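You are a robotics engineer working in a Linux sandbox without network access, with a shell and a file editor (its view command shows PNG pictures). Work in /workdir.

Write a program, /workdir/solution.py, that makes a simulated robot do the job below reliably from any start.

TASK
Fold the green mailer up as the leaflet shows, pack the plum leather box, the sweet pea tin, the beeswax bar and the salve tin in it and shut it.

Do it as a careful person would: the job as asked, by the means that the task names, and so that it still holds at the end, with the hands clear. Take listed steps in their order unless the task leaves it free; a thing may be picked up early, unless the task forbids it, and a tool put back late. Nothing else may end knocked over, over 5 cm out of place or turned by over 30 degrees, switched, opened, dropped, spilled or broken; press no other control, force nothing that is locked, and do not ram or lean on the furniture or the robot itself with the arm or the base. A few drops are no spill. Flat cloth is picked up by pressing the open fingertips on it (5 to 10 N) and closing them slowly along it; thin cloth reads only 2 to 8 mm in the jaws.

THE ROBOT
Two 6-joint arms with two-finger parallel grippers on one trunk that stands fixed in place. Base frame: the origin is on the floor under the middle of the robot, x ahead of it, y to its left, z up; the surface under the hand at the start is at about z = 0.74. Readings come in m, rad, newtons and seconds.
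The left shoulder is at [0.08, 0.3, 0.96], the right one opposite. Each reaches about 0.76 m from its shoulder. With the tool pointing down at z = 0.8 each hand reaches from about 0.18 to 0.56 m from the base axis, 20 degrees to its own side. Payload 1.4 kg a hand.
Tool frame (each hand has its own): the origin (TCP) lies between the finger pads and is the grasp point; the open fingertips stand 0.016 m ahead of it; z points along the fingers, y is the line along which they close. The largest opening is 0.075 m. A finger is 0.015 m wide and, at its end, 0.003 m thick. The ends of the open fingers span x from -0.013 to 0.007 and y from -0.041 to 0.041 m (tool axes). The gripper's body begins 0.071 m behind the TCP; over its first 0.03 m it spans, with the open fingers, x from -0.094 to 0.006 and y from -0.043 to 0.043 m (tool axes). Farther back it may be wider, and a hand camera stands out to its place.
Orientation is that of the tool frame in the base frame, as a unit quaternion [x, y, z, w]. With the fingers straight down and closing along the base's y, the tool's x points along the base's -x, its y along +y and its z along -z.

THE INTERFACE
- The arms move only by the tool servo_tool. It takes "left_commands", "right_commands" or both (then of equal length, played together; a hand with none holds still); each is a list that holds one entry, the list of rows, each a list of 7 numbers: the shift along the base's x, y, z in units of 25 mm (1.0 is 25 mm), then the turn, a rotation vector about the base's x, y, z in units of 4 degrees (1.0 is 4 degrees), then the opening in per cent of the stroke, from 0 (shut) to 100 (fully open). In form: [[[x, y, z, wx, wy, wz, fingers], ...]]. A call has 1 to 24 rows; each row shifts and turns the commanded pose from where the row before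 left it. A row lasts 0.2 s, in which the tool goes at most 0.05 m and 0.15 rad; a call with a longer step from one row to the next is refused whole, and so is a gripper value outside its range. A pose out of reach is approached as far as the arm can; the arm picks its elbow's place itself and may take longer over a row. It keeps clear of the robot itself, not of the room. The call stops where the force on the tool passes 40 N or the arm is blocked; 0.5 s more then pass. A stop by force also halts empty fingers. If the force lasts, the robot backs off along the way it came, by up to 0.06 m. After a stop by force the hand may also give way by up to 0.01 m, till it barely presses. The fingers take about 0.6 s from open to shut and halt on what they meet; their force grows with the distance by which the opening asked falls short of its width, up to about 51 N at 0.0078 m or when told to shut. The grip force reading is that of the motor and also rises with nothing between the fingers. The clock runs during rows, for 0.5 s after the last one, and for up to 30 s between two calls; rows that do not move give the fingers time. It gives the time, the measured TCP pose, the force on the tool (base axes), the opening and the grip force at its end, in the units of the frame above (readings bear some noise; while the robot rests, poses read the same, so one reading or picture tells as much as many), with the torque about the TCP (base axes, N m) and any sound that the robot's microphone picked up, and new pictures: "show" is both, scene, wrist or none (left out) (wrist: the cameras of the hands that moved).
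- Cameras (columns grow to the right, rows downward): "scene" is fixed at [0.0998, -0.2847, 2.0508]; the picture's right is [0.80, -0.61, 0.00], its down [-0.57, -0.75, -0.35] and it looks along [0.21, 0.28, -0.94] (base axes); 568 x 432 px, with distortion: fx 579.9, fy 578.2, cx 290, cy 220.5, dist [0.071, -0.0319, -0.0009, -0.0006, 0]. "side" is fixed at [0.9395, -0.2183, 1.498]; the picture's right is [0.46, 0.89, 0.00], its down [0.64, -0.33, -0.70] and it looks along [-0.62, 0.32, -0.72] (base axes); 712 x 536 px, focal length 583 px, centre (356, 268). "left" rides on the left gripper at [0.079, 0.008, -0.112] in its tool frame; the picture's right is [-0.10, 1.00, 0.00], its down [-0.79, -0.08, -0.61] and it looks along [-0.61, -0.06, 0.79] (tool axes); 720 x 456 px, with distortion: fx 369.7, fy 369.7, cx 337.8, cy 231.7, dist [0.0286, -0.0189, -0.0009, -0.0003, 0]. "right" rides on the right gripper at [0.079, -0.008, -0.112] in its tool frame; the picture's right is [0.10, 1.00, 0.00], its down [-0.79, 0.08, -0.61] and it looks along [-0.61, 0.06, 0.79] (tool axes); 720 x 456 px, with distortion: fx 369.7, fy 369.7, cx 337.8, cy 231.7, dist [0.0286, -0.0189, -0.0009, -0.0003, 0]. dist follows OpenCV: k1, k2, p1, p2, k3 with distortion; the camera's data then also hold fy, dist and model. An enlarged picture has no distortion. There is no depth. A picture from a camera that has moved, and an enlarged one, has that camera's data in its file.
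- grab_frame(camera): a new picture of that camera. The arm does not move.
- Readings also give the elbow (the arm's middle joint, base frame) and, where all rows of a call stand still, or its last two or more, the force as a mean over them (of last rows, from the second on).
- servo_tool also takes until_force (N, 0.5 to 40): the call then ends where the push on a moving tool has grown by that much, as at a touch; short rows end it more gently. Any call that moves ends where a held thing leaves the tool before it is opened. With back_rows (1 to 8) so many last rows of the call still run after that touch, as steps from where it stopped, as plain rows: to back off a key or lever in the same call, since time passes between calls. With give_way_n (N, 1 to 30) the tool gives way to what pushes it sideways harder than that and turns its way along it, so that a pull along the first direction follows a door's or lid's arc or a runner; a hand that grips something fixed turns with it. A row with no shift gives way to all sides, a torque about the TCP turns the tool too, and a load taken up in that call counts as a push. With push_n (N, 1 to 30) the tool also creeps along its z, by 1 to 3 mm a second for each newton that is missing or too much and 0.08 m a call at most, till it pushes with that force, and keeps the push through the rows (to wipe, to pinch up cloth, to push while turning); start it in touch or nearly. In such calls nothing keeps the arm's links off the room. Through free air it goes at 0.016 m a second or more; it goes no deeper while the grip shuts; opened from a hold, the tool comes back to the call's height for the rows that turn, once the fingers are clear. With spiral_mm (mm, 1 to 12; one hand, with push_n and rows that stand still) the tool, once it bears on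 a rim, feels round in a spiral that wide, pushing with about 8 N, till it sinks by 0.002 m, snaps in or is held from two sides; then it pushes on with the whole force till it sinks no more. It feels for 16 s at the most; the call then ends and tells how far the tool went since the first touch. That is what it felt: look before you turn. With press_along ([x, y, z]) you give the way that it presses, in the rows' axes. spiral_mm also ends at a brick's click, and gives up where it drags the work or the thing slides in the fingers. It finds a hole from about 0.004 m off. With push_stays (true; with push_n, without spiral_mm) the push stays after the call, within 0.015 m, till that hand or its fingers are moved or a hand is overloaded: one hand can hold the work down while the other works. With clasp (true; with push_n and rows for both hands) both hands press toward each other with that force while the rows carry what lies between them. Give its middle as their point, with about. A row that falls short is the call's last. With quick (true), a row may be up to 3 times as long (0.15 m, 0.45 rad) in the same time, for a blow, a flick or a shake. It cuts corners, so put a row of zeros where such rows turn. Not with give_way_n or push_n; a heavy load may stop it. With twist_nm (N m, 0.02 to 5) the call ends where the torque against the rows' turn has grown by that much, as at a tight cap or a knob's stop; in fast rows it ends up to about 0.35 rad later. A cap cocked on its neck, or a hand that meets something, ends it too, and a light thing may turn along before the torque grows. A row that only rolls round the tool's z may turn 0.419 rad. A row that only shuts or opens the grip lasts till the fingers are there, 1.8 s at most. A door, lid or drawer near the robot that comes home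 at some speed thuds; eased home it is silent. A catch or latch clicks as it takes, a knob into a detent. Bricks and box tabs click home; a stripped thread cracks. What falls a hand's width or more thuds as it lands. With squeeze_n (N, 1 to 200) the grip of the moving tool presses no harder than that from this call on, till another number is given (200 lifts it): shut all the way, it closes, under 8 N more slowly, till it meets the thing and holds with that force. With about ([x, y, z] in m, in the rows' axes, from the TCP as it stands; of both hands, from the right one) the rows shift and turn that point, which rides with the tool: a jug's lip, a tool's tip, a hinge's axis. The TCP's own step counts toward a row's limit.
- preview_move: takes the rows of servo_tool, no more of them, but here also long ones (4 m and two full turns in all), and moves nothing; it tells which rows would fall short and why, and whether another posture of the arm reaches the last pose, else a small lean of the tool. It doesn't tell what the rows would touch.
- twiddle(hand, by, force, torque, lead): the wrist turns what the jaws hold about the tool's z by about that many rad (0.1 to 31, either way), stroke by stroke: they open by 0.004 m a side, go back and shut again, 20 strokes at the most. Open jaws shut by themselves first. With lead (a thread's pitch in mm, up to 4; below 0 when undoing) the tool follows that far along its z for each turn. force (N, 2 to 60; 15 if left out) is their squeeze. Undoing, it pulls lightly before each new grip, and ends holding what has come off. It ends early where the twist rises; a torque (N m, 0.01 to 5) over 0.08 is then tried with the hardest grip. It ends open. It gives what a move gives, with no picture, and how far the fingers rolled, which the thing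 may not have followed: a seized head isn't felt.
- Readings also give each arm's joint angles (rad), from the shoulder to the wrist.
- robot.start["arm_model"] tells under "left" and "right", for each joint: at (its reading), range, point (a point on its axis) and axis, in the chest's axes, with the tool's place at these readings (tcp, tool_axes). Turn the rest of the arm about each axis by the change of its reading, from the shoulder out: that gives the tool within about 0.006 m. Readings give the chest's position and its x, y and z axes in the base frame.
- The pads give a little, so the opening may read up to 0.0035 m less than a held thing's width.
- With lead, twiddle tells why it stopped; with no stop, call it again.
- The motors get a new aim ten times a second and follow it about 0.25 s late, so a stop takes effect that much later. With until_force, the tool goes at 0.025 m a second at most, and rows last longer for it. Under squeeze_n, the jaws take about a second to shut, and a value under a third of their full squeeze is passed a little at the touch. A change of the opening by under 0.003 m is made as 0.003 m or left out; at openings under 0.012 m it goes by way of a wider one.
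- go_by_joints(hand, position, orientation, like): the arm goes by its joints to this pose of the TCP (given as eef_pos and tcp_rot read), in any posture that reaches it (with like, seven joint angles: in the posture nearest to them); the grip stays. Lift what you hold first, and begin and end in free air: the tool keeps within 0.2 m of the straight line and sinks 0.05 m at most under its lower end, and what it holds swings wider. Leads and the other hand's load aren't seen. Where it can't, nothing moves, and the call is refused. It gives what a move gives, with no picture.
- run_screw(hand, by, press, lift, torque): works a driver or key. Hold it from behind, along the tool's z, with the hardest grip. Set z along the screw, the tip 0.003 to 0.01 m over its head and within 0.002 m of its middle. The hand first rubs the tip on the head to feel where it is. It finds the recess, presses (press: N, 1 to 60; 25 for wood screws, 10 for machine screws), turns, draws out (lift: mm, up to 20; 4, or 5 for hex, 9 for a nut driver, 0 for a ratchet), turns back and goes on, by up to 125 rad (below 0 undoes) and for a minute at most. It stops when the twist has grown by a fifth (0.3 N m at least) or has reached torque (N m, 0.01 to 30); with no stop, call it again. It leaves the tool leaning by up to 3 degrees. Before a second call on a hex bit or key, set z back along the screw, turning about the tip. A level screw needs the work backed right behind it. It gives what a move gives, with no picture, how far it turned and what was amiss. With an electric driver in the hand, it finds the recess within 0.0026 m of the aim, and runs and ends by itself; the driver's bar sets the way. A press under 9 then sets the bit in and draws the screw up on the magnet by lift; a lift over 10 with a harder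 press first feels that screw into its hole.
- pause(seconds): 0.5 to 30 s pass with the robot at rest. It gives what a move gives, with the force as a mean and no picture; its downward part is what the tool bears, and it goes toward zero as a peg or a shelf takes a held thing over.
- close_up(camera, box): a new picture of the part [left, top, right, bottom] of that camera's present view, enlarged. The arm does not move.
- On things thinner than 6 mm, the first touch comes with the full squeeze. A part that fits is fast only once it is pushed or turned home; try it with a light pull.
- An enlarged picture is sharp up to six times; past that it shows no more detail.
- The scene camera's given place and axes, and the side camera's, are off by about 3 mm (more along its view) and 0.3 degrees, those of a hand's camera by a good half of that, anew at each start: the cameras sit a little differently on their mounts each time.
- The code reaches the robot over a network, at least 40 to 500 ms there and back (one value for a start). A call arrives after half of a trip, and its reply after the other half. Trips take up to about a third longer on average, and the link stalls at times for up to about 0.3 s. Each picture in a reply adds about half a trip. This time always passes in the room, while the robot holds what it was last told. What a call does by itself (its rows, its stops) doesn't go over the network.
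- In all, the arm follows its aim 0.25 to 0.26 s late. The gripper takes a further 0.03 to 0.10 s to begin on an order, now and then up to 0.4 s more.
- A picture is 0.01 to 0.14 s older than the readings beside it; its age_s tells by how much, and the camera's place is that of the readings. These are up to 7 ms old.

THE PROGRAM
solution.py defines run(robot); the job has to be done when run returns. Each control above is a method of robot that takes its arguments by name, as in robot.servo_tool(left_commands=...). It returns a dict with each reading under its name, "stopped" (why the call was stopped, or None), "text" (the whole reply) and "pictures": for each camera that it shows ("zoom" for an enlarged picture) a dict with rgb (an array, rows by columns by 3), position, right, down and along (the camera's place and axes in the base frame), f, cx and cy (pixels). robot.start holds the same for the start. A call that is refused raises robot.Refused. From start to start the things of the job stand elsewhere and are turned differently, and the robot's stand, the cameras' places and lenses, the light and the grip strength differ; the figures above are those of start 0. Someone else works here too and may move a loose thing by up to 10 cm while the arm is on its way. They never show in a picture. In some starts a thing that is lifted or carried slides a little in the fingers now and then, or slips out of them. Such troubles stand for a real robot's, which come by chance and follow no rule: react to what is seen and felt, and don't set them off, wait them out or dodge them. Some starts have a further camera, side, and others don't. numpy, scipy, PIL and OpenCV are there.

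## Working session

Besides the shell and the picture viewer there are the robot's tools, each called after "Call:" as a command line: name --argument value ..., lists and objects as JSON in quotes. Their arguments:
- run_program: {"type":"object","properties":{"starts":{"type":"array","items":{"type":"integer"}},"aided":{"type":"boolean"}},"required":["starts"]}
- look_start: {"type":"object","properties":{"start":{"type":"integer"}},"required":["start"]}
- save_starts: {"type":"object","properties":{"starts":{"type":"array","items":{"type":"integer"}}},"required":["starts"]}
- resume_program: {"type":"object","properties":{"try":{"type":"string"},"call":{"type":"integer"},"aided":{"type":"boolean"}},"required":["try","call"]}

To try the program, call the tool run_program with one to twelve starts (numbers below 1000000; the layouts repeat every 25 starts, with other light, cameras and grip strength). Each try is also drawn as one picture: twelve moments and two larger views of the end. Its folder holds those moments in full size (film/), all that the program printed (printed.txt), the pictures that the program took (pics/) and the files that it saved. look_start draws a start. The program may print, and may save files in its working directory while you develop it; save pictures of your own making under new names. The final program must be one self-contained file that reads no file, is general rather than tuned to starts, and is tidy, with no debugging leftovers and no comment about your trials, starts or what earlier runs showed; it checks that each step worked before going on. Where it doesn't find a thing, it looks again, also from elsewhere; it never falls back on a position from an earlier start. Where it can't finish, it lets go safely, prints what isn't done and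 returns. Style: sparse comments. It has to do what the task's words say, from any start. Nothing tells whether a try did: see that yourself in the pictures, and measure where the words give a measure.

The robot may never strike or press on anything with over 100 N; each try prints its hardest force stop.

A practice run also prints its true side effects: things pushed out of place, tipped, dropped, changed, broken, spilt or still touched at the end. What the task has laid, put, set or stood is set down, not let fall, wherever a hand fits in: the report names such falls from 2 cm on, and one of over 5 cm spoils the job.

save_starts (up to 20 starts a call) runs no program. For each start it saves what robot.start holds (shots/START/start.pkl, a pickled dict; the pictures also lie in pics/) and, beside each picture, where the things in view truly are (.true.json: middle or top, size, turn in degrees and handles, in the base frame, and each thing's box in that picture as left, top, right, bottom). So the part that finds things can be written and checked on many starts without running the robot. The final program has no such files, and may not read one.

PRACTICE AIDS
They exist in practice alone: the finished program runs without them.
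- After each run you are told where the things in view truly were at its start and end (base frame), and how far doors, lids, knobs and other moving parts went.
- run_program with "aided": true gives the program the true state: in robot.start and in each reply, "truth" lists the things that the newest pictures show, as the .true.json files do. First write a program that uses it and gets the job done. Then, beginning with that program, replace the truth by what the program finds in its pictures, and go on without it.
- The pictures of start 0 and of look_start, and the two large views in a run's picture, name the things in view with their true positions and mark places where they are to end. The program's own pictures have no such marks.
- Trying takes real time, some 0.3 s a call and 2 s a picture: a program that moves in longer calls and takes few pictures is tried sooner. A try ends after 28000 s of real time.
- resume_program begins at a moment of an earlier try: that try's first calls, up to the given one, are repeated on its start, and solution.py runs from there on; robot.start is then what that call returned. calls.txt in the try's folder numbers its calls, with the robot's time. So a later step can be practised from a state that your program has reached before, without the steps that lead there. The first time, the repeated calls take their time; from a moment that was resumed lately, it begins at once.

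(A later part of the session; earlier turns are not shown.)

```bash
cd /workdir; ls; wc -l src/*; cat src/g_work.py
```

```text
__pycache__
back_cks.txt
blank.py
ca.py
cal1.pkl
cal1.py
cal2.py
cal3.pkl
cal3.py
cal4.py
cal5.py
cal6.py
cal7.py
calS.pkl
cf.py
cf2.py
cf3.py
cg.py
d2.py
d3.py
d4.py
d5.py
dev.py
dry.py
dry_a.txt
dry_b.txt
e1.py
e2.py
e3.py
e4.py
e5.py
ex2.py
exp.py
exp_049.py
exp_full.py
f1.py
fa.pkl
fa.txt
fb.pkl
feas.py
feas.txt
feas_a.txt
feas_b.txt
feas_c.txt
feas_d.txt
fl.py
flow.py
fsim.py
fx1.py
fx2.py
fx3.py
fx4.py
fx5.py
fx6.py
fx7.py
fx8.py
g1.py
g2.py
geo.py
grip.py
ident.py
kin.py
last.sh
lg.sh
lidsim.py
lifts.py
log.txt
ls_truth.py
mk.sh
mkfinal.py
mont.py
o1
o2
old
p1.py
p2.py
p3.py
p4.py
pics
pk.pkl
pk.py
pk2.py
pk_a.txt
pk_b.txt
plate.py
pool.pkl
pp.py
rl.py
rolls.py
runs
s1.py
s2.py
s3.py
s4.py
s5.py
s6.py
s7.py
sh1.py
shots
shutset.pkl
shutset.py
sm.py
solution.py
src
start0
sub.py
t1.py
t10.py
t11.py
t11.txt
t12.py
t12.txt
t1b.py
t2.py
t3.py
t4.py
t5.py
t6.py
t7.py
t8.py
t9.py
u1.py
u2.py
u3.py
util.py
vfit.py
vis.py
vopt.py
vsim.py
vsim9.py
why.py
   152 src/a_core.py
    90 src/b_model.py
   250 src/c_space.py
   391 src/d_view.py
   104 src/e_items.py
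   206 src/e_motion.py
    82 src/f_sight.py
   638 src/g_work.py
   183 src/h_lid.py
   165 src/i_pack.py
   407 src/k_job.py
   121 src/x_base.py
     9 src/z_run.txt
  2798 total


def facing(z, x):
    z = unit(z)
    x = unit(x - z * (z @ x))
    return np.c_[x, np.cross(z, x), z]


def by_tip(R, point, tip=TIP):
    return pose(R, point - R @ tip)


def palm_down(T):
    """The poses lowered till the palm rests on a side wall."""
    return shifted(T, np.multiply.outer(TABLE_Z + 0.075 - T[..., 2, :] @ (*PALM, 1), EZ))


def crease(fold, angle, rest):
    """About the torque that holds a crease at this angle."""
    return PANELS[fold].length * (0.75 + angle / 400) * min((angle - rest) / (12 + 0.8 * max(rest, 0)), 1)


def rest_after(angle):
    return 0.58 * (angle - 12)


DIRECTIONS = np.array([unit(d) for d in product((-1, -0.4, 0, 0.4, 1), repeat=3) if max(map(abs, d)) == 1])
HOLD, CLAMP, BRIDGE, SQUEEZE, SPAN = 20, 14, 22, 28, 0.07
FLAP_END, LIFTED = 0.2483, 0.028
ROUTES = ((0.02, 12), (0.008, 150), (0.002, 150))
# Rolling a side: angles of its two top creases, the fingertip's place on the inner wall, tilt, push, drag, the outer finger's place.
ROLL = ((23, 9, 36, 11, 2, 0.5, 200), (30, 9, 26, 11, 3, 1, 200), (55, 9, 24, 11, 3.6, 0.5, 200), (80, 10, 24, 12, 4.3, 0.5, 200),
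        (95, 18, 24, 12, 4.6, 1, 132), (93, 42, 29, 9, 4.3, 2, 126), (92, 62, 38, 4, 3.5, 2, 118), (90, 77, 46, 0, 3, 2, 115),
        (90, 84, 49, 0, 1, 1, 114))
SIDES = {hand: [f'{hand} {name}' for name in ('outer', 'top', 'inner')] for hand in HANDS}
HOLDING = np.array([rot(EZ, rad(turn)) @ DOWN @ rot(EY, rad(lean)) for turn in range(0, 360, 30) for lean in (-12, 0, 12, 24)])
PARKED = {hand: Aim(pose(facing(-EZ, np.array([-0.5, s, 0])), (0.31, 0.3 * s, 0.93)), 0.04) for hand, s in SIDE.items()}


class Plan:
    """A stroke of one hand from a free entry on, with the pose in which the other hand holds the mailer down."""

    def __init__(self, cost, hand, entry, path, hold=None):
        self.cost, self.hand, self.entry, self.path, self.hold = cost, hand, entry, path, hold


class Key:
    """A moment of a stroke across a crease. The fingertip's place and its push are given outward and up."""

    def __init__(self, state, tip, tilt, gap, push):
        self.state, self.tip, self.tilt, self.gap, self.push = state, np.array(tip), tilt, gap, push


def dearer(plan, by):
    if plan:
        plan.cost += by
    return plan


def cheapest(plans, good=10):
    """The first plan that is good enough, else the best, else None."""
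    found = []
    for plan in filter(None, plans):
        found.append(plan)
        if plan.cost < good:
            break
    return min(found, key=lambda plan: plan.cost, default=None)


def best_plan(plans, what, good=10):
    plan = cheapest(plans, good)
    if not plan:
        raise NoPlan(f'no hand can get at the {what}')
    return plan


class Hands(Sight):
    """Travel through free space, and holding the mailer.

    The holding hand either presses it down, or has a grip: on an 'ear', the 'front', both 'ears', a 'side' or the 'back'."""

    holding, grip, way_out = None, None, None

    def fences(self):
        """Boxes round the leaflet and the neighbouring workplace; an item that lies there shows that they end sooner."""
        for T, _ in self.things.values():
            x, y, _ = T[:3, 3] - self.home
            if x > 0.3 and abs(y) > 0.12:
                self.bounds[int(y > 0)] = min(self.bounds[int(y > 0)], abs(y) - 0.06)
            self.bounds[2] = max(self.bounds[2], 0.075 - y)
            self.bounds[3] = max(self.bounds[3], (0.055 - y) * (x > 0.16))
        right, left, far, near = self.bounds
        leaflet = pose(rot(EY, rad(27)), self.home + 0.335 * EX) @ pose(p=(0.1, (left - right) / 2, 0.1))
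        neighbours = [(pose(p=self.home + (x + 0.4, -0.2 - y, 0)), np.array([0.4, 0.2, height]))
                      for x, y, height in ((-0.3, far, 0.15), (0.19, near, 0.045), (0.28, near, 0.11))]
        return [(leaflet, np.array([0.1, (left + right) / 2, 0.26])), *neighbours]

    def space(self, changes=None, without=()):
        panels = {name: T for name, T in self.belief.poses(changes).items() if name not in without}
        return Space(self.belief, panels, self.fences() + [box for name, box in self.things.items() if name not in without], self.cargo)

    def grips(self, hand):
        return self.holding == hand and self.grip is not None

    def hold(self, hand, way_out, grip=None):
        self.let_go()
        self.holding, self.way_out, self.grip = hand, way_out, grip

    def room(self, hand, changes=None, without=(), alone=False):
        """The space of a working hand, beside the other one where that grips a wall or is to be parked."""
        other, space = OTHER[hand], self.space(changes, without)
        aim = self.arms[other].aim if self.grips(other) else PARKED[other] if alone else None
        return space.beside(other, aim.T, aim.gap, aim.push) if aim else space

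    def way(self, hand, start, goal, space):
        """Aims along a clear way. The jaws change their opening on the way, or else travel with the smaller one."""
        wide, small = (choice((start, goal), key=lambda aim: aim.gap) for choice in (max, min))
        choices = [{start.gap, goal.gap}]
        if wide.gap > small.gap and all(space.cost(hand, wide.T[None], gap)[0] < 30 for gap in steps(small.gap, wide.gap, 0.01)[:-1]):
            choices.append({small.gap})
        for ask, gaps in product(ROUTES, choices):
            poses = route(hand, start.T, goal.T, gaps, space, *ask)
            if poses:
                near = sum(space.cost(hand, np.array(poses), max(gaps), extra) > 30 for extra in (0.022, 0.04, 0.06))
                pace = 0.45 + 0.3 * np.max([np.pad(near, 2)[k:k + len(poses)] for k in (1, 2, 3)], 0)
                first, last = (gap if gap in gaps else small.gap for gap in (start.gap, goal.gap))
                way = [Aim(T, last if k > len(poses) // 3 else first, rows=pace[k]) for k, T in enumerate(poses)]
                return [Aim(start.T, first, rows=3)] * int(first != start.gap) + way + [Aim(goal.T, goal.gap, rows=0.01 if last == goal.gap else 3)]

    def ways(self, goals):
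        """Clear ways for the hands, taken in the order given, or None."""
        now, ways, alone = {hand: arm.aim for hand, arm in self.arms.items()}, {}, self.space()
        for hand, goal in goals.items():
            other = now[OTHER[hand]]
            space = alone.beside(OTHER[hand], other.T, other.gap, other.push)
            if space.cost(hand, goal.T[None], goal.gap)[0] > alone.cost(hand, goal.T[None], goal.gap)[0] + TIGHT:
                return None
            ways[hand], now[hand] = self.way(hand, now[hand], goal, space), goal
            if not ways[hand]:
                return None
        return ways

    def together(self, ways):
        balls = []
        for hand, way in ways.items():
            at = spread(self.arms[hand].aim, way, 0.045, 0.135)[1]
            balls.append(body(hand, self.belief.joints(hand, np.array([at(t).T for t in np.arange(1, 20) / 20])), STROKE, COARSE))
        return apart(*balls).min() > ARM_MARGIN

    def arrange(self, goals, last=False):
        """Bring the hands to these aims through free space."""
        goals = {hand: goal for hand, goal in goals.items()
                 if max(*distance(self.arms[hand].aim.T, goal.T), abs(self.arms[hand].aim.gap - goal.gap)) > 1e-4}
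        if not goals:
            return
        if self.holding in goals:
            self.let_go()
        ways = self.ways(goals) or len(goals) > 1 and self.ways(dict(reversed(goals.items())))
        if not ways:
            if last:
                raise Failure('there is no clear way for the hands')
            self.arrange({hand: Aim(PARKED[hand].T, 0) if hand in self.cargo else PARKED[hand]
                          for hand in HANDS if hand in goals or not self.grips(hand)}, True)
            return self.arrange(goals, True)
        for batch in [ways] if len(ways) > 1 and self.together(ways) else [dict([way]) for way in ways.items()]:
            self.move(batch, 0.045, 0.135, **({'carrying': True} if self.cargo else {'squeeze_n': 200}))
            astray = [hand for hand in batch if np.any(np.greater(distance(self.arms[hand].T, self.arms[hand].aim.T), (0.025, rad(9))))]
            for hand in astray:
                self.realign(hand)
            if astray:
                raise Stopped('a hand has not got to its place')

    def alone(self, hand, goal):
        """Bring a hand to this aim, and the other out of its way unless it has a grip."""
        other = OTHER[hand]
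        self.arrange({hand: goal} if self.grips(other) else {other: PARKED[other], hand: goal})

    def way_off(self, hand, T, gap, space):
        """The nearest free pose to which a hand gets straight from where it touches."""
        lengths = np.arange(0.007, 0.08, 0.007)
        poses = pose(p=DIRECTIONS[:, None] * lengths[:, None]) @ T
        pierced = space.pierced(hand, np.concatenate([[[T]] * len(poses), poses], 1), gap)
        best = np.argsort(space.cost(hand, poses[:, 1], gap, 0.009) + 1e4 * pierced[:, 3])[:36]
        poses = poses[best]
        cost = space.cost(hand, poses.reshape(-1, 4, 4), gap, 0.009).reshape(poses.shape[:2]) + 1e4 * pierced[best]
        tips = space.room((poses[..., :3, :] @ (*TIP, 1)).reshape(-1, 3), 0.018).reshape(cost.shape)
        cost += 0.2 * (1000 * np.maximum(0.018 - tips, 0)) ** 2
        total = np.cumsum(cost, 1) / 4 + 6 * cost + 400 * lengths + 3 * (poses[:, -1:, :3, 3] - T[:3, 3]) @ T[:3, 2] / lengths[-1]
        return poses[:, 2:].reshape(-1, 4, 4)[total[:, 2:].argmin()]

    def holder(self, hand, names, spaces, points, pushes):
        """The best pose in which an open hand holds the mailer down against these pushes, its lack of room and its drawbacks."""
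        M, poses = self.belief.M, self.belief.poses()
        grid = np.array([(x, y, CARD) for x in np.arange(-0.05, 0.26, 0.025) for y in np.arange(-0.224, 0.23, 0.032)])
        T = M @ by_tip(HOLDING[None], grid[:, None]).reshape(-1, 4, 4)
        if self.holding == hand:
            T = np.r_[T, [self.arms[hand].aim.T]]
        for jaw in (1, -1):
            tips = T[:, :3] @ (0, jaw * SPAN / 2, TIP[2], 1)
            T = T[np.min([PANELS[name].beyond(apply(inv(poses[name]), tips)[:, :2]) for name in names], 0) < -0.009]
        twist = np.abs(np.cross(T[:, None, :3, 3] - points, pushes)[..., 2]).max(1)
        wish = (twist / 0.12) ** 2 + (deg(np.arccos(-T[:, 2, 2])) / 8) ** 2 + 4 * np.any(T != self.arms[hand].aim.T, (1, 2))
        strokes = np.stack([pose(p=0.03 * EZ) @ T] + [T] * len(spaces), 1)
        best, worst = choose(hand, strokes, [Station(spaces[0], SPAN)] + [Station(space, SPAN, -HOLD * EZ) for space in spaces], wish)
        return T[best], worst, wish[best]

    def held(self, cost, hand, entry, path, states, supports=('floor',)):
        """The plan for a stroke through these states with a hold by the other hand, or None."""
        if self.grips(OTHER[hand]):
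            return Plan(cost, hand, entry, path)
        spaces = [self.space(state).beside(hand, aim.T, aim.gap, aim.push) for state, aim in zip(states, path)]
        points, pushes = np.array([apply(aim.T, TIP) for aim in path]), np.array([aim.push for aim in path])
        hold, tight, drawback = self.holder(OTHER[hand], supports, spaces, points, pushes)
        log('   plan', hand, round(cost), round(tight), round(drawback, 1), (apply(inv(self.belief.M), hold[:3, 3]) * 1000).round())
        return Plan(cost + tight + drawback, hand, entry, path, hold) if tight < TIGHT else None

    def begin(self, plan):
        """Go to the plan's entry, hold the mailer down, look from close by and move the plan to where the mailer is seen."""
        other, before = OTHER[plan.hand], self.belief.M
        if plan.hold is None:
            self.alone(plan.hand, plan.entry)
        elif self.holding == other and np.all(plan.hold == self.arms[other].aim.T):
            self.arrange({plan.hand: plan.entry})
        else:
            self.arrange({plan.hand: plan.entry, other: Aim(shifted(plan.hold, 0.03 * EZ), SPAN)})
        if plan.hold is not None and self.holding != other:
            self.arrange({other: Aim(shifted(plan.hold, 0.03 * EZ), SPAN)})
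            self.move({other: [Aim(shifted(plan.hold, 0.009 * EZ))]}, 0.012)
            self.touch({other: [Aim(plan.hold), Aim(plan.hold, SPAN, -2 * EZ, 3), Aim(plan.hold, SPAN, -HOLD * EZ)]})
            self.hold(other, 0.03 * EZ)
        self.glance(plan.hand)
        shift, turn = distance(self.belief.M, before)
        if shift > 0.012 or turn > rad(5):
            raise Failure('the mailer has moved')
        change = self.belief.M @ inv(before)
        return [Aim(change @ aim.T, aim.gap, change[:3, :3] @ aim.push) for aim in plan.path]

    def touch(self, paths):
        """A slow move into contact; a force stop at the first touch is no harm."""
        try:
            self.move(paths, 0.003)
        except Stopped:
            self.move(paths, 0.002)

    def let_go(self):
        hand = self.holding
        if hand:
            T, self.holding, self.grip = self.arms[hand].aim.T, None, None
            if self.arms[hand].aim.gap < 0.005:
                self.move({hand: [Aim(T, push=-EZ / 2)]})
                self.arms[hand].contact = TIP
                self.move({hand: [Aim(T, min(self.arms[hand].gap + 0.024, STROKE))]})
                self.move({hand: [Aim(shifted(T, self.way_out))]}, 0.018)
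            else:
                self.move({hand: [Aim(T, push=-2 * EZ), Aim(shifted(T, 0.005 * EZ), rows=1.5), Aim(shifted(T, self.way_out))]}, 0.02)
            self.arms[hand].contact = TIP

    def slide(self, goal):
        """Drag the mailer to this pose by the wall that is gripped, if the hand can."""
< truncated lines 407-541 >
...facing(-EZ, -s * EY)
            bar = SLANT + along * unit((-88, 0, -73)) + EY * np.sign(R[:, 1] @ self.belief.M[:3, 0]) * (gap / 2 + 0.0025)
            path = [by_tip(R, apply(frame, mm(129.5, s * 134, 1.4)), bar) for frame in frames]
            strokes.append([shifted(path[0], 0.03 * EZ), *path])
        pushes = [-crease('back', a, now - 3) / 0.029 * frame[:3, 0] for a, frame in zip(angles, frames)]
        stations = [Station(self.room(hand), gap)] + [Station(self.room(hand, {'back': a}, ears), gap, push) for a, push in zip(angles, pushes)]
        stations[-1].push = -BRIDGE * EZ
        best, worst = choose(hand, np.array(strokes), stations, [((lean - 41) / 4) ** 2 + (along / 0.008) ** 2 + (turn / 4) ** 2 for lean, along, turn in options])
        log('   bridge', hand, round(worst), options[best])
        if worst < TIGHT:
            entry, *path = strokes[best]
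            return Plan(worst, hand, Aim(entry, gap), [Aim(T, gap, push) for T, push in zip(path, pushes)])

    def bridge(self, plan):
        hand, path = plan.hand, self.begin(plan)
        self.arms[hand].contact = SLANT
        self.move({hand: [Aim(shifted(path[0].T, 0.008 * EZ))]}, 0.012)
        self.settle([hand], 0.004)
        self.belief.loosen('back', rad(15))
        self.move({hand: path + [Aim(path[-1].T, push=-BRIDGE * EZ, rows=3)]}, 0.006)
        self.report()
        self.hold(hand, 0.03 * EZ, 'ears')
        self.belief.set('front', rad(87), rad(2))
        self.belief.set('back', rad(88), rad(2))

    def draw_walls(self, front, back):
        """Turn the front and the back inward by these angles, with the jaws that bridge their ears."""
        aim, M, swing = self.arms[self.holding].aim, self.belief.M, (front - back) / 2
        roll = 0.86 * swing + 2.3 * (self.belief.angles['back'] > 91)
        T = shifted(hinge(apply(aim.T, SLANT), M[:3, 1], -rad(roll)) @ aim.T, 0.0012 * swing * M[:3, 0])
        self.move({self.holding: [Aim(T, np.clip(aim.gap - 0.0011 * (front + back), 0.054, STROKE), aim.push, 3)]})
        for wall, angle in (('front', front), ('back', back)):
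            self.belief.set(wall, self.belief[wall][0] + rad(0.8 * angle), rad(2))

    def flap_height(self, hand):
        return apply(self.belief.poses()[f'{hand} inner'], FLAP_END * SIDE[hand] * EY)[2] - TABLE_Z

    def plan_flap(self, hand, force):
        """The fingertip lies flat on the table as it meets the edge, and leans clear of the wing once that is up."""
        outer, top, inner = SIDES[hand]
        way = SIDE[hand] * EY
        keys = self.edge_keys(outer, inner, FLAP_END * way, way, 1, (0, 4, 9, 16, 24, 33, 44, 56), ((4, 16, 35, 60), (force, 4, 2.8, 1.5)),
                              ((9, 56), (0, 12)), ([0], [6]), ([0], [60]), (top, inner))
        leans = [(-SIDE[hand] * a, -SIDE[hand] * b, (a / 0.8) ** 2 + ((b - a) / 12) ** 2) for a in (0, 4, 8) for b in range(-8, 33, 8)]
        return self.plan_across(hand, way, 1, keys, [(x, 0) for x in mm(-16, -8, 0, 8, 16)], leans, SIDES[hand], turning=(33, 110))

    def plan_side(self, hand):
        outer, top, inner = SIDES[hand]
        way = SIDE[hand] * EY
        keys = self.edge_keys(outer, inner, FLAP_END * way, way, -1, steps(self.belief.angles[outer], 80, 12), ((35, 60), (2.2, 1.4)),
                              ([0], [24]), ([0], [11]), ((35, 70), (52, 70)), (top, inner))
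        for first, second, radius, tilt, force, drag, outside in ROLL:
            state = {outer: 90, top: first, inner: second}
            frame = panel_poses(np.eye(4), state)[inner]
            tip = apply(frame, (0.1831 + radius / 1000) * way)
            u, push = tip @ way + 0.003 * (first < 70), force * frame[:3, 2] + drag * frame[:3, :3] @ way
            keys.append(Key(state, (u, tip[2]), tilt, min(outside / 1000 - u, 0.07), (min(push @ way, 0), push[2])))
        places = [(-SIDE[hand] * x, ((x - 0.02) / 0.008) ** 2) for x in mm(12, 20, 27, 34)]
        leans = [(-SIDE[hand] * a, -SIDE[hand] * b, ((b - a) / 12) ** 2 + ((b - 42) / 3) ** 2) for a in range(0, 33, 8) for b in (39, 42, 45)]
        touched = [outer, top, inner, f'{hand} front ear', f'{hand} back ear']
        return self.plan_across(hand, way, -1, keys, places, leans, touched, signs=[SIDE[hand]], after=self.cramp)

    def cramp(self, hand, T):
        """How much the robot's stand is in the way of a press with the palm from these poses."""
        q = self.belief.joints(hand, palm_down(T))
        room = stand_room(*body(hand, q + give(hand, q, -26 * EZ, PALM), 0.01, COARSE))
        return np.minimum((500 * np.maximum(STAND_MARGIN - room, 0)) ** 2, 60)

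    def roll_side(self, plan):
        """Pry a side up, roll its inner wall over and squeeze it home; this hand then grips the side."""
        hand, arc = plan.hand, self.meet(plan)
        out = SIDE[hand] * self.belief.M[:3, 1]
        if not arc:
            return self.leave(hand, out)
        for fold in SIDES[hand]:
            self.belief.loosen(fold, rad(25))
        self.move({hand: arc[:-4]}, 0.012)
        self.report()
        self.move({hand: arc[-4:]}, 0.007)
        self.report()
        self.seat(hand)

    def pinch(self, hand, squeeze):
        """Shut the jaws on a side wall; returns the pose into which the wall has drawn them."""
        arm, across = self.arms[hand], self.belief.M[:3, 1]
        self.move({hand: [Aim(arm.aim.T, 0)]}, rest=2, squeeze_n=squeeze)
        return shifted(arm.aim.T, across * ((arm.T - arm.aim.T)[:3, 3] @ across))

    def seat(self, hand):
        """Pinch a rolled side shut and press its tabs home with the palm; this hand then grips the side."""
        arm, clicks = self.arms[hand], self.clicks
        for name, angle in zip(SIDES[hand], (90, 90, 80)):
            self.belief.set(name, rad(angle), rad(4))
        T = arm.aim.T
        try:
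            for force in (14, 26, 30, 30):
                T = self.pinch(hand, 50) if force > 14 else T
                if arm.gap < 0.005:
                    break
                self.report()
                low, arm.contact = palm_down(T), PALM
                self.bear(hand, [Aim(T, 0, rows=2), Aim(low, 0, -10 * EZ, 4)], force, squeeze_n=6)
                self.report()
                if self.clicks >= clicks + 2:
                    break
                self.move({hand: [Aim(low, 0, -2 * EZ), Aim(T, 0, rows=2)]})
        finally:
            if self.clicks == clicks:
                arm.contact = TIP
                self.move({hand: [Aim(T, 0.04, rows=3), Aim(shifted(T, 0.03 * EZ)), Aim(shifted(T, 0.1 * EZ), SPAN)]}, 0.015, squeeze_n=200)
                for name in SIDES[hand]:
                    self.belief.set(name, rad(rest_after(90)), rad(10))
            else:
                self.belief.lock(SIDES[hand] + ['front', 'back'] * bool(self.belief.locked))
        if self.clicks > clicks:
            self.bear(hand, [Aim(low, 0, -8 * EZ, 2)], CLAMP, squeeze_n=30)
            self.hold(hand, 0.075 * EZ, 'side')

    def bear(self, hand, path, force, **options):
        """Follow a path and press down at its end, with as much of this force as the robot allows."""
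        for force in range(force, 9, -4):
            with suppress(TooNear, Stopped):
                return self.move({hand: path + [Aim(path[-1].T, push=-force * EZ, rows=max(0.25 * force - 2, 1))]}, 0.004, rest=2, **options)

    def plan_astride(self, hand):
        """The open jaws lowered over a folded side wall."""
        options = list(product((42, 34, 50, 26, 58), (-12, -24, 0, -36)))
        poses = self.belief.M @ np.array([by_tip(rot(EY, -rad(lean)) @ DOWN, mm(x, SIDE[hand] * 104.5, 42)) for lean, x in options])
        strokes = np.stack([pose(p=0.05 * EZ) @ poses, poses, poses], 1)
        stations = [Station(self.room(hand), 0.036), Station(self.room(hand, None, SIDES[hand]), 0.036),
                    Station(self.space(None, SIDES[hand] + [f'{hand} wing']), 0.01, -CLAMP * EZ)]
        best, worst = choose(hand, strokes, stations, [abs(lean - 41) / 5 + abs(x + 14) / 10 for lean, x in options])
        log('   astride', hand, round(worst), options[best])
        if worst < TIGHT:
            return Plan(worst, hand, Aim(strokes[best, 0], 0.036), [Aim(poses[best], 0.036)])

    def grip_side(self, hand):
        """Hold the box by a side wall."""
        if not (self.holding == hand and self.grip == 'side'):
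            self.let_go()
            aim, = self.begin(best_plan([self.plan_astride(hand)], 'side wall'))
            self.move({hand: [Aim(shifted(aim.T, 0.04 * EZ), rows=2), aim]}, 0.012)
            T = self.pinch(hand, 35)
            self.hold(hand, 0.05 * EZ, 'side')
            if self.arms[hand].gap < 0.004:
                self.let_go()
                raise Failure('the grip missed the side wall')
            self.move({hand: [Aim(T, 0, -CLAMP * EZ, 3)]})

    def plan_hoist(self, hand, wall, states):
        """A grip on both edges of a raised ear that takes its wall through these states."""
        s, frames = SIDE[hand], np.array([self.belief.poses(state)[wall] for state in states])
        options = list(product((1, -1), range(-8, 49, 8)))
        grips = [by_tip(rot(EX, -s * rad(lean)) @ facing(-EZ, x * EY), mm(-100 * PANELS[wall].axis[1], s * (133 - lean / 6), 3.3 + 0.1 * abs(lean)))
                 for x, lean in options]
        strokes = np.array([[frames[0] @ shifted(T, 0.04 * EZ), *(frames @ T), frames[-1] @ T @ pose(p=-0.025 * EZ)] for T in grips])
        stations = [Station(self.room(hand, alone=True), STROKE)]
        stations += [Station(self.room(hand, state, [f'{hand} {wall} ear'], True), 0.064) for state in states + states[-1:]]
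        best, worst = choose(hand, strokes, stations, [(lean / 12) ** 2 for _, lean in options])
        log('   hoist', hand, wall, round(max(state[wall] for state in states)), round(worst), options[best])
        if worst < TIGHT:
            entry, *path, _ = strokes[best]
            plan = Plan(worst, hand, Aim(entry, STROKE), [Aim(T, STROKE, -1.3 * EZ) for T in path])
            plan.states = states
            return plan

    def hoist(self, plan):
        hand, (grip, *arc) = plan.hand, self.begin(plan)
        up = unit((plan.entry.T - plan.path[0].T)[:3, 3])
        self.move({hand: [Aim(shifted(grip.T, 0.022 * up))]}, 0.012)
        self.settle([hand], 0.003)
        self.move({hand: [Aim(shifted(grip.T, 0.007 * up))]}, 0.008)
        self.touch({hand: [Aim(grip.T, push=-EZ)]})
        self.move({hand: [Aim(grip.T, 0, -EZ)]}, rest=2, squeeze_n=SQUEEZE)
        self.hold(hand, -0.04 * grip.T[:3, 2], 'ear')
        if self.arms[hand].gap < 0.05:
            raise Failure('the grip missed the ear')
        self.move({hand: [Aim(B.T, 0, B.push, 0.01 + 3 * np.allclose(A.T, B.T)) for A, B in zip((grip, *arc), arc)]}, 0.01, 0.08)
        self.way_out = -0.04 * arc[-1].T[:3, 2]
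        self.report()

    def behind(self, hand, names, spot, frame):
        """Puts the shut fingers, however they are turned, against the panels' outer face with their tips at the spot."""
        centres, radii, jaws = FINE[hand]
        near = np.flatnonzero((jaws != 0) & (centres[:, 2] > -0.03))
        centres, radii = centres[near] - TIP, radii[near]

        def place(R):
            X = centres @ R.transpose(0, 2, 1) @ frame[:3, :3]
            flat = (X[..., :2] + spot[:2]).reshape(-1, 2)
            over = np.min([PANELS[name].beyond(flat) for name in names], 0).reshape(X.shape[:2]) < 0.003
            sink = np.where(over, X[..., 2] + radii, 0).max(1)
            points = apply(frame, spot) - sink[:, None] * frame[:3, 2]
            return by_tip(R, points), (sink / 0.003) ** 2 + 8 * (1 + R[:, 2, 2]) ** 2 + 4 * (1 - R[:, :, 2] @ frame[:3, 2])

        return place

    def under_wing(self, hand, T, gap, space):
        """A free pose from which the fingertips pass well under the wing's edge."""
        s, frame = SIDE[hand], self.belief.poses()[f'{hand} wing']
        options = list(product((195, 210, 225), (170, 178), (-12, -15), (0, 6, 12, 18)))
        poses = np.array([by_tip(rot(frame[:3, 0], s * rad(dip)) @ T[:3, :3], apply(frame, mm(x, s * y, z))) for x, y, z, dip in options])
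        return poses[np.argmin(space.cost(hand, poses, gap, 0.004) + [dip / 3 + x / 10 + y / 4 + z for x, y, z, dip in options])]

    def plan_push(self, hand, names, spots, states, supports=('floor',), press=0, way_in=None, tight=TIGHT):
        frames = [self.belief.poses(state)[names[0]] for state in states]
        spots, stations, other = np.broadcast_to(spots, (len(states), 3)), [], OTHER[hand]
        for k, (state, frame, spot) in enumerate(zip(states, frames, spots)):
            fold, angle = next(iter(state.items()))
            lever = np.linalg.norm(np.cross(spot - PANELS[fold].point, PANELS[fold].axis))
            push = crease(fold, angle, states[0][fold]) / lever * frame[:3, 2] - press * (k == len(states) - 1) * EZ
            stations.append(Station(self.room(hand, state), 0, push, self.behind(hand, names, spot, frame)))
        path, worst = steer(hand, stations)
        for again in (True, False):
            if worst > tight:
                log('   steer', hand, worst)
                return None
            aims = [Aim(T, 0, station.push) for T, station in zip(path, stations)]
            plan = self.held(worst, hand, None, aims, states, supports)
            if plan:
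                space = self.room(hand) if plan.hold is None else self.space().beside(other, plan.hold, SPAN, -HOLD * EZ)
                plan.entry, plan.states = Aim((way_in or self.way_off)(hand, path[0], 0, space), 0), states
                return plan
            if again:
                points, pushes = np.array([T[:3, 3] for T in path]), np.array([station.push for station in stations])
                guess = [station.space.beside(hand, by_tip(facing(f[:3, 2] * 0.3 - EZ - 0.7 * SIDE[hand] * EY, -EX), p), 0)
                         for station, f, p in zip(stations, frames, points)]
                hold = self.holder(other, supports, guess, points, pushes)[0]
                for station in stations:
                    station.space = station.space.beside(other, hold, SPAN, -HOLD * EZ)
                path, worst = steer(hand, stations)

    def push(self, plan):
        """Fold through the plan's states with shut fingertips."""
        hand, path = plan.hand, self.begin(plan)
        fold, angle = next(iter(plan.states[-1].items()))
        self.move({hand: path[:1]}, 0.008)
        self.belief.loosen(fold, rad(30))
        self.move({hand: path[1:]}, 0.014)
        self.report()
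        self.creased(fold, angle)
        rests, other = self.belief.angles, self.arms[OTHER[hand]].aim
        back = [aim.T for aim, state in zip(path, plan.states) if state[fold] > rests[fold] - 25]
        off = self.way_off(hand, back[0], 0, self.space().beside(OTHER[hand], other.T, other.gap, other.push))
        self.move({hand: [Aim(T) for T in back[::-1] + [off]]}, 0.025)
```

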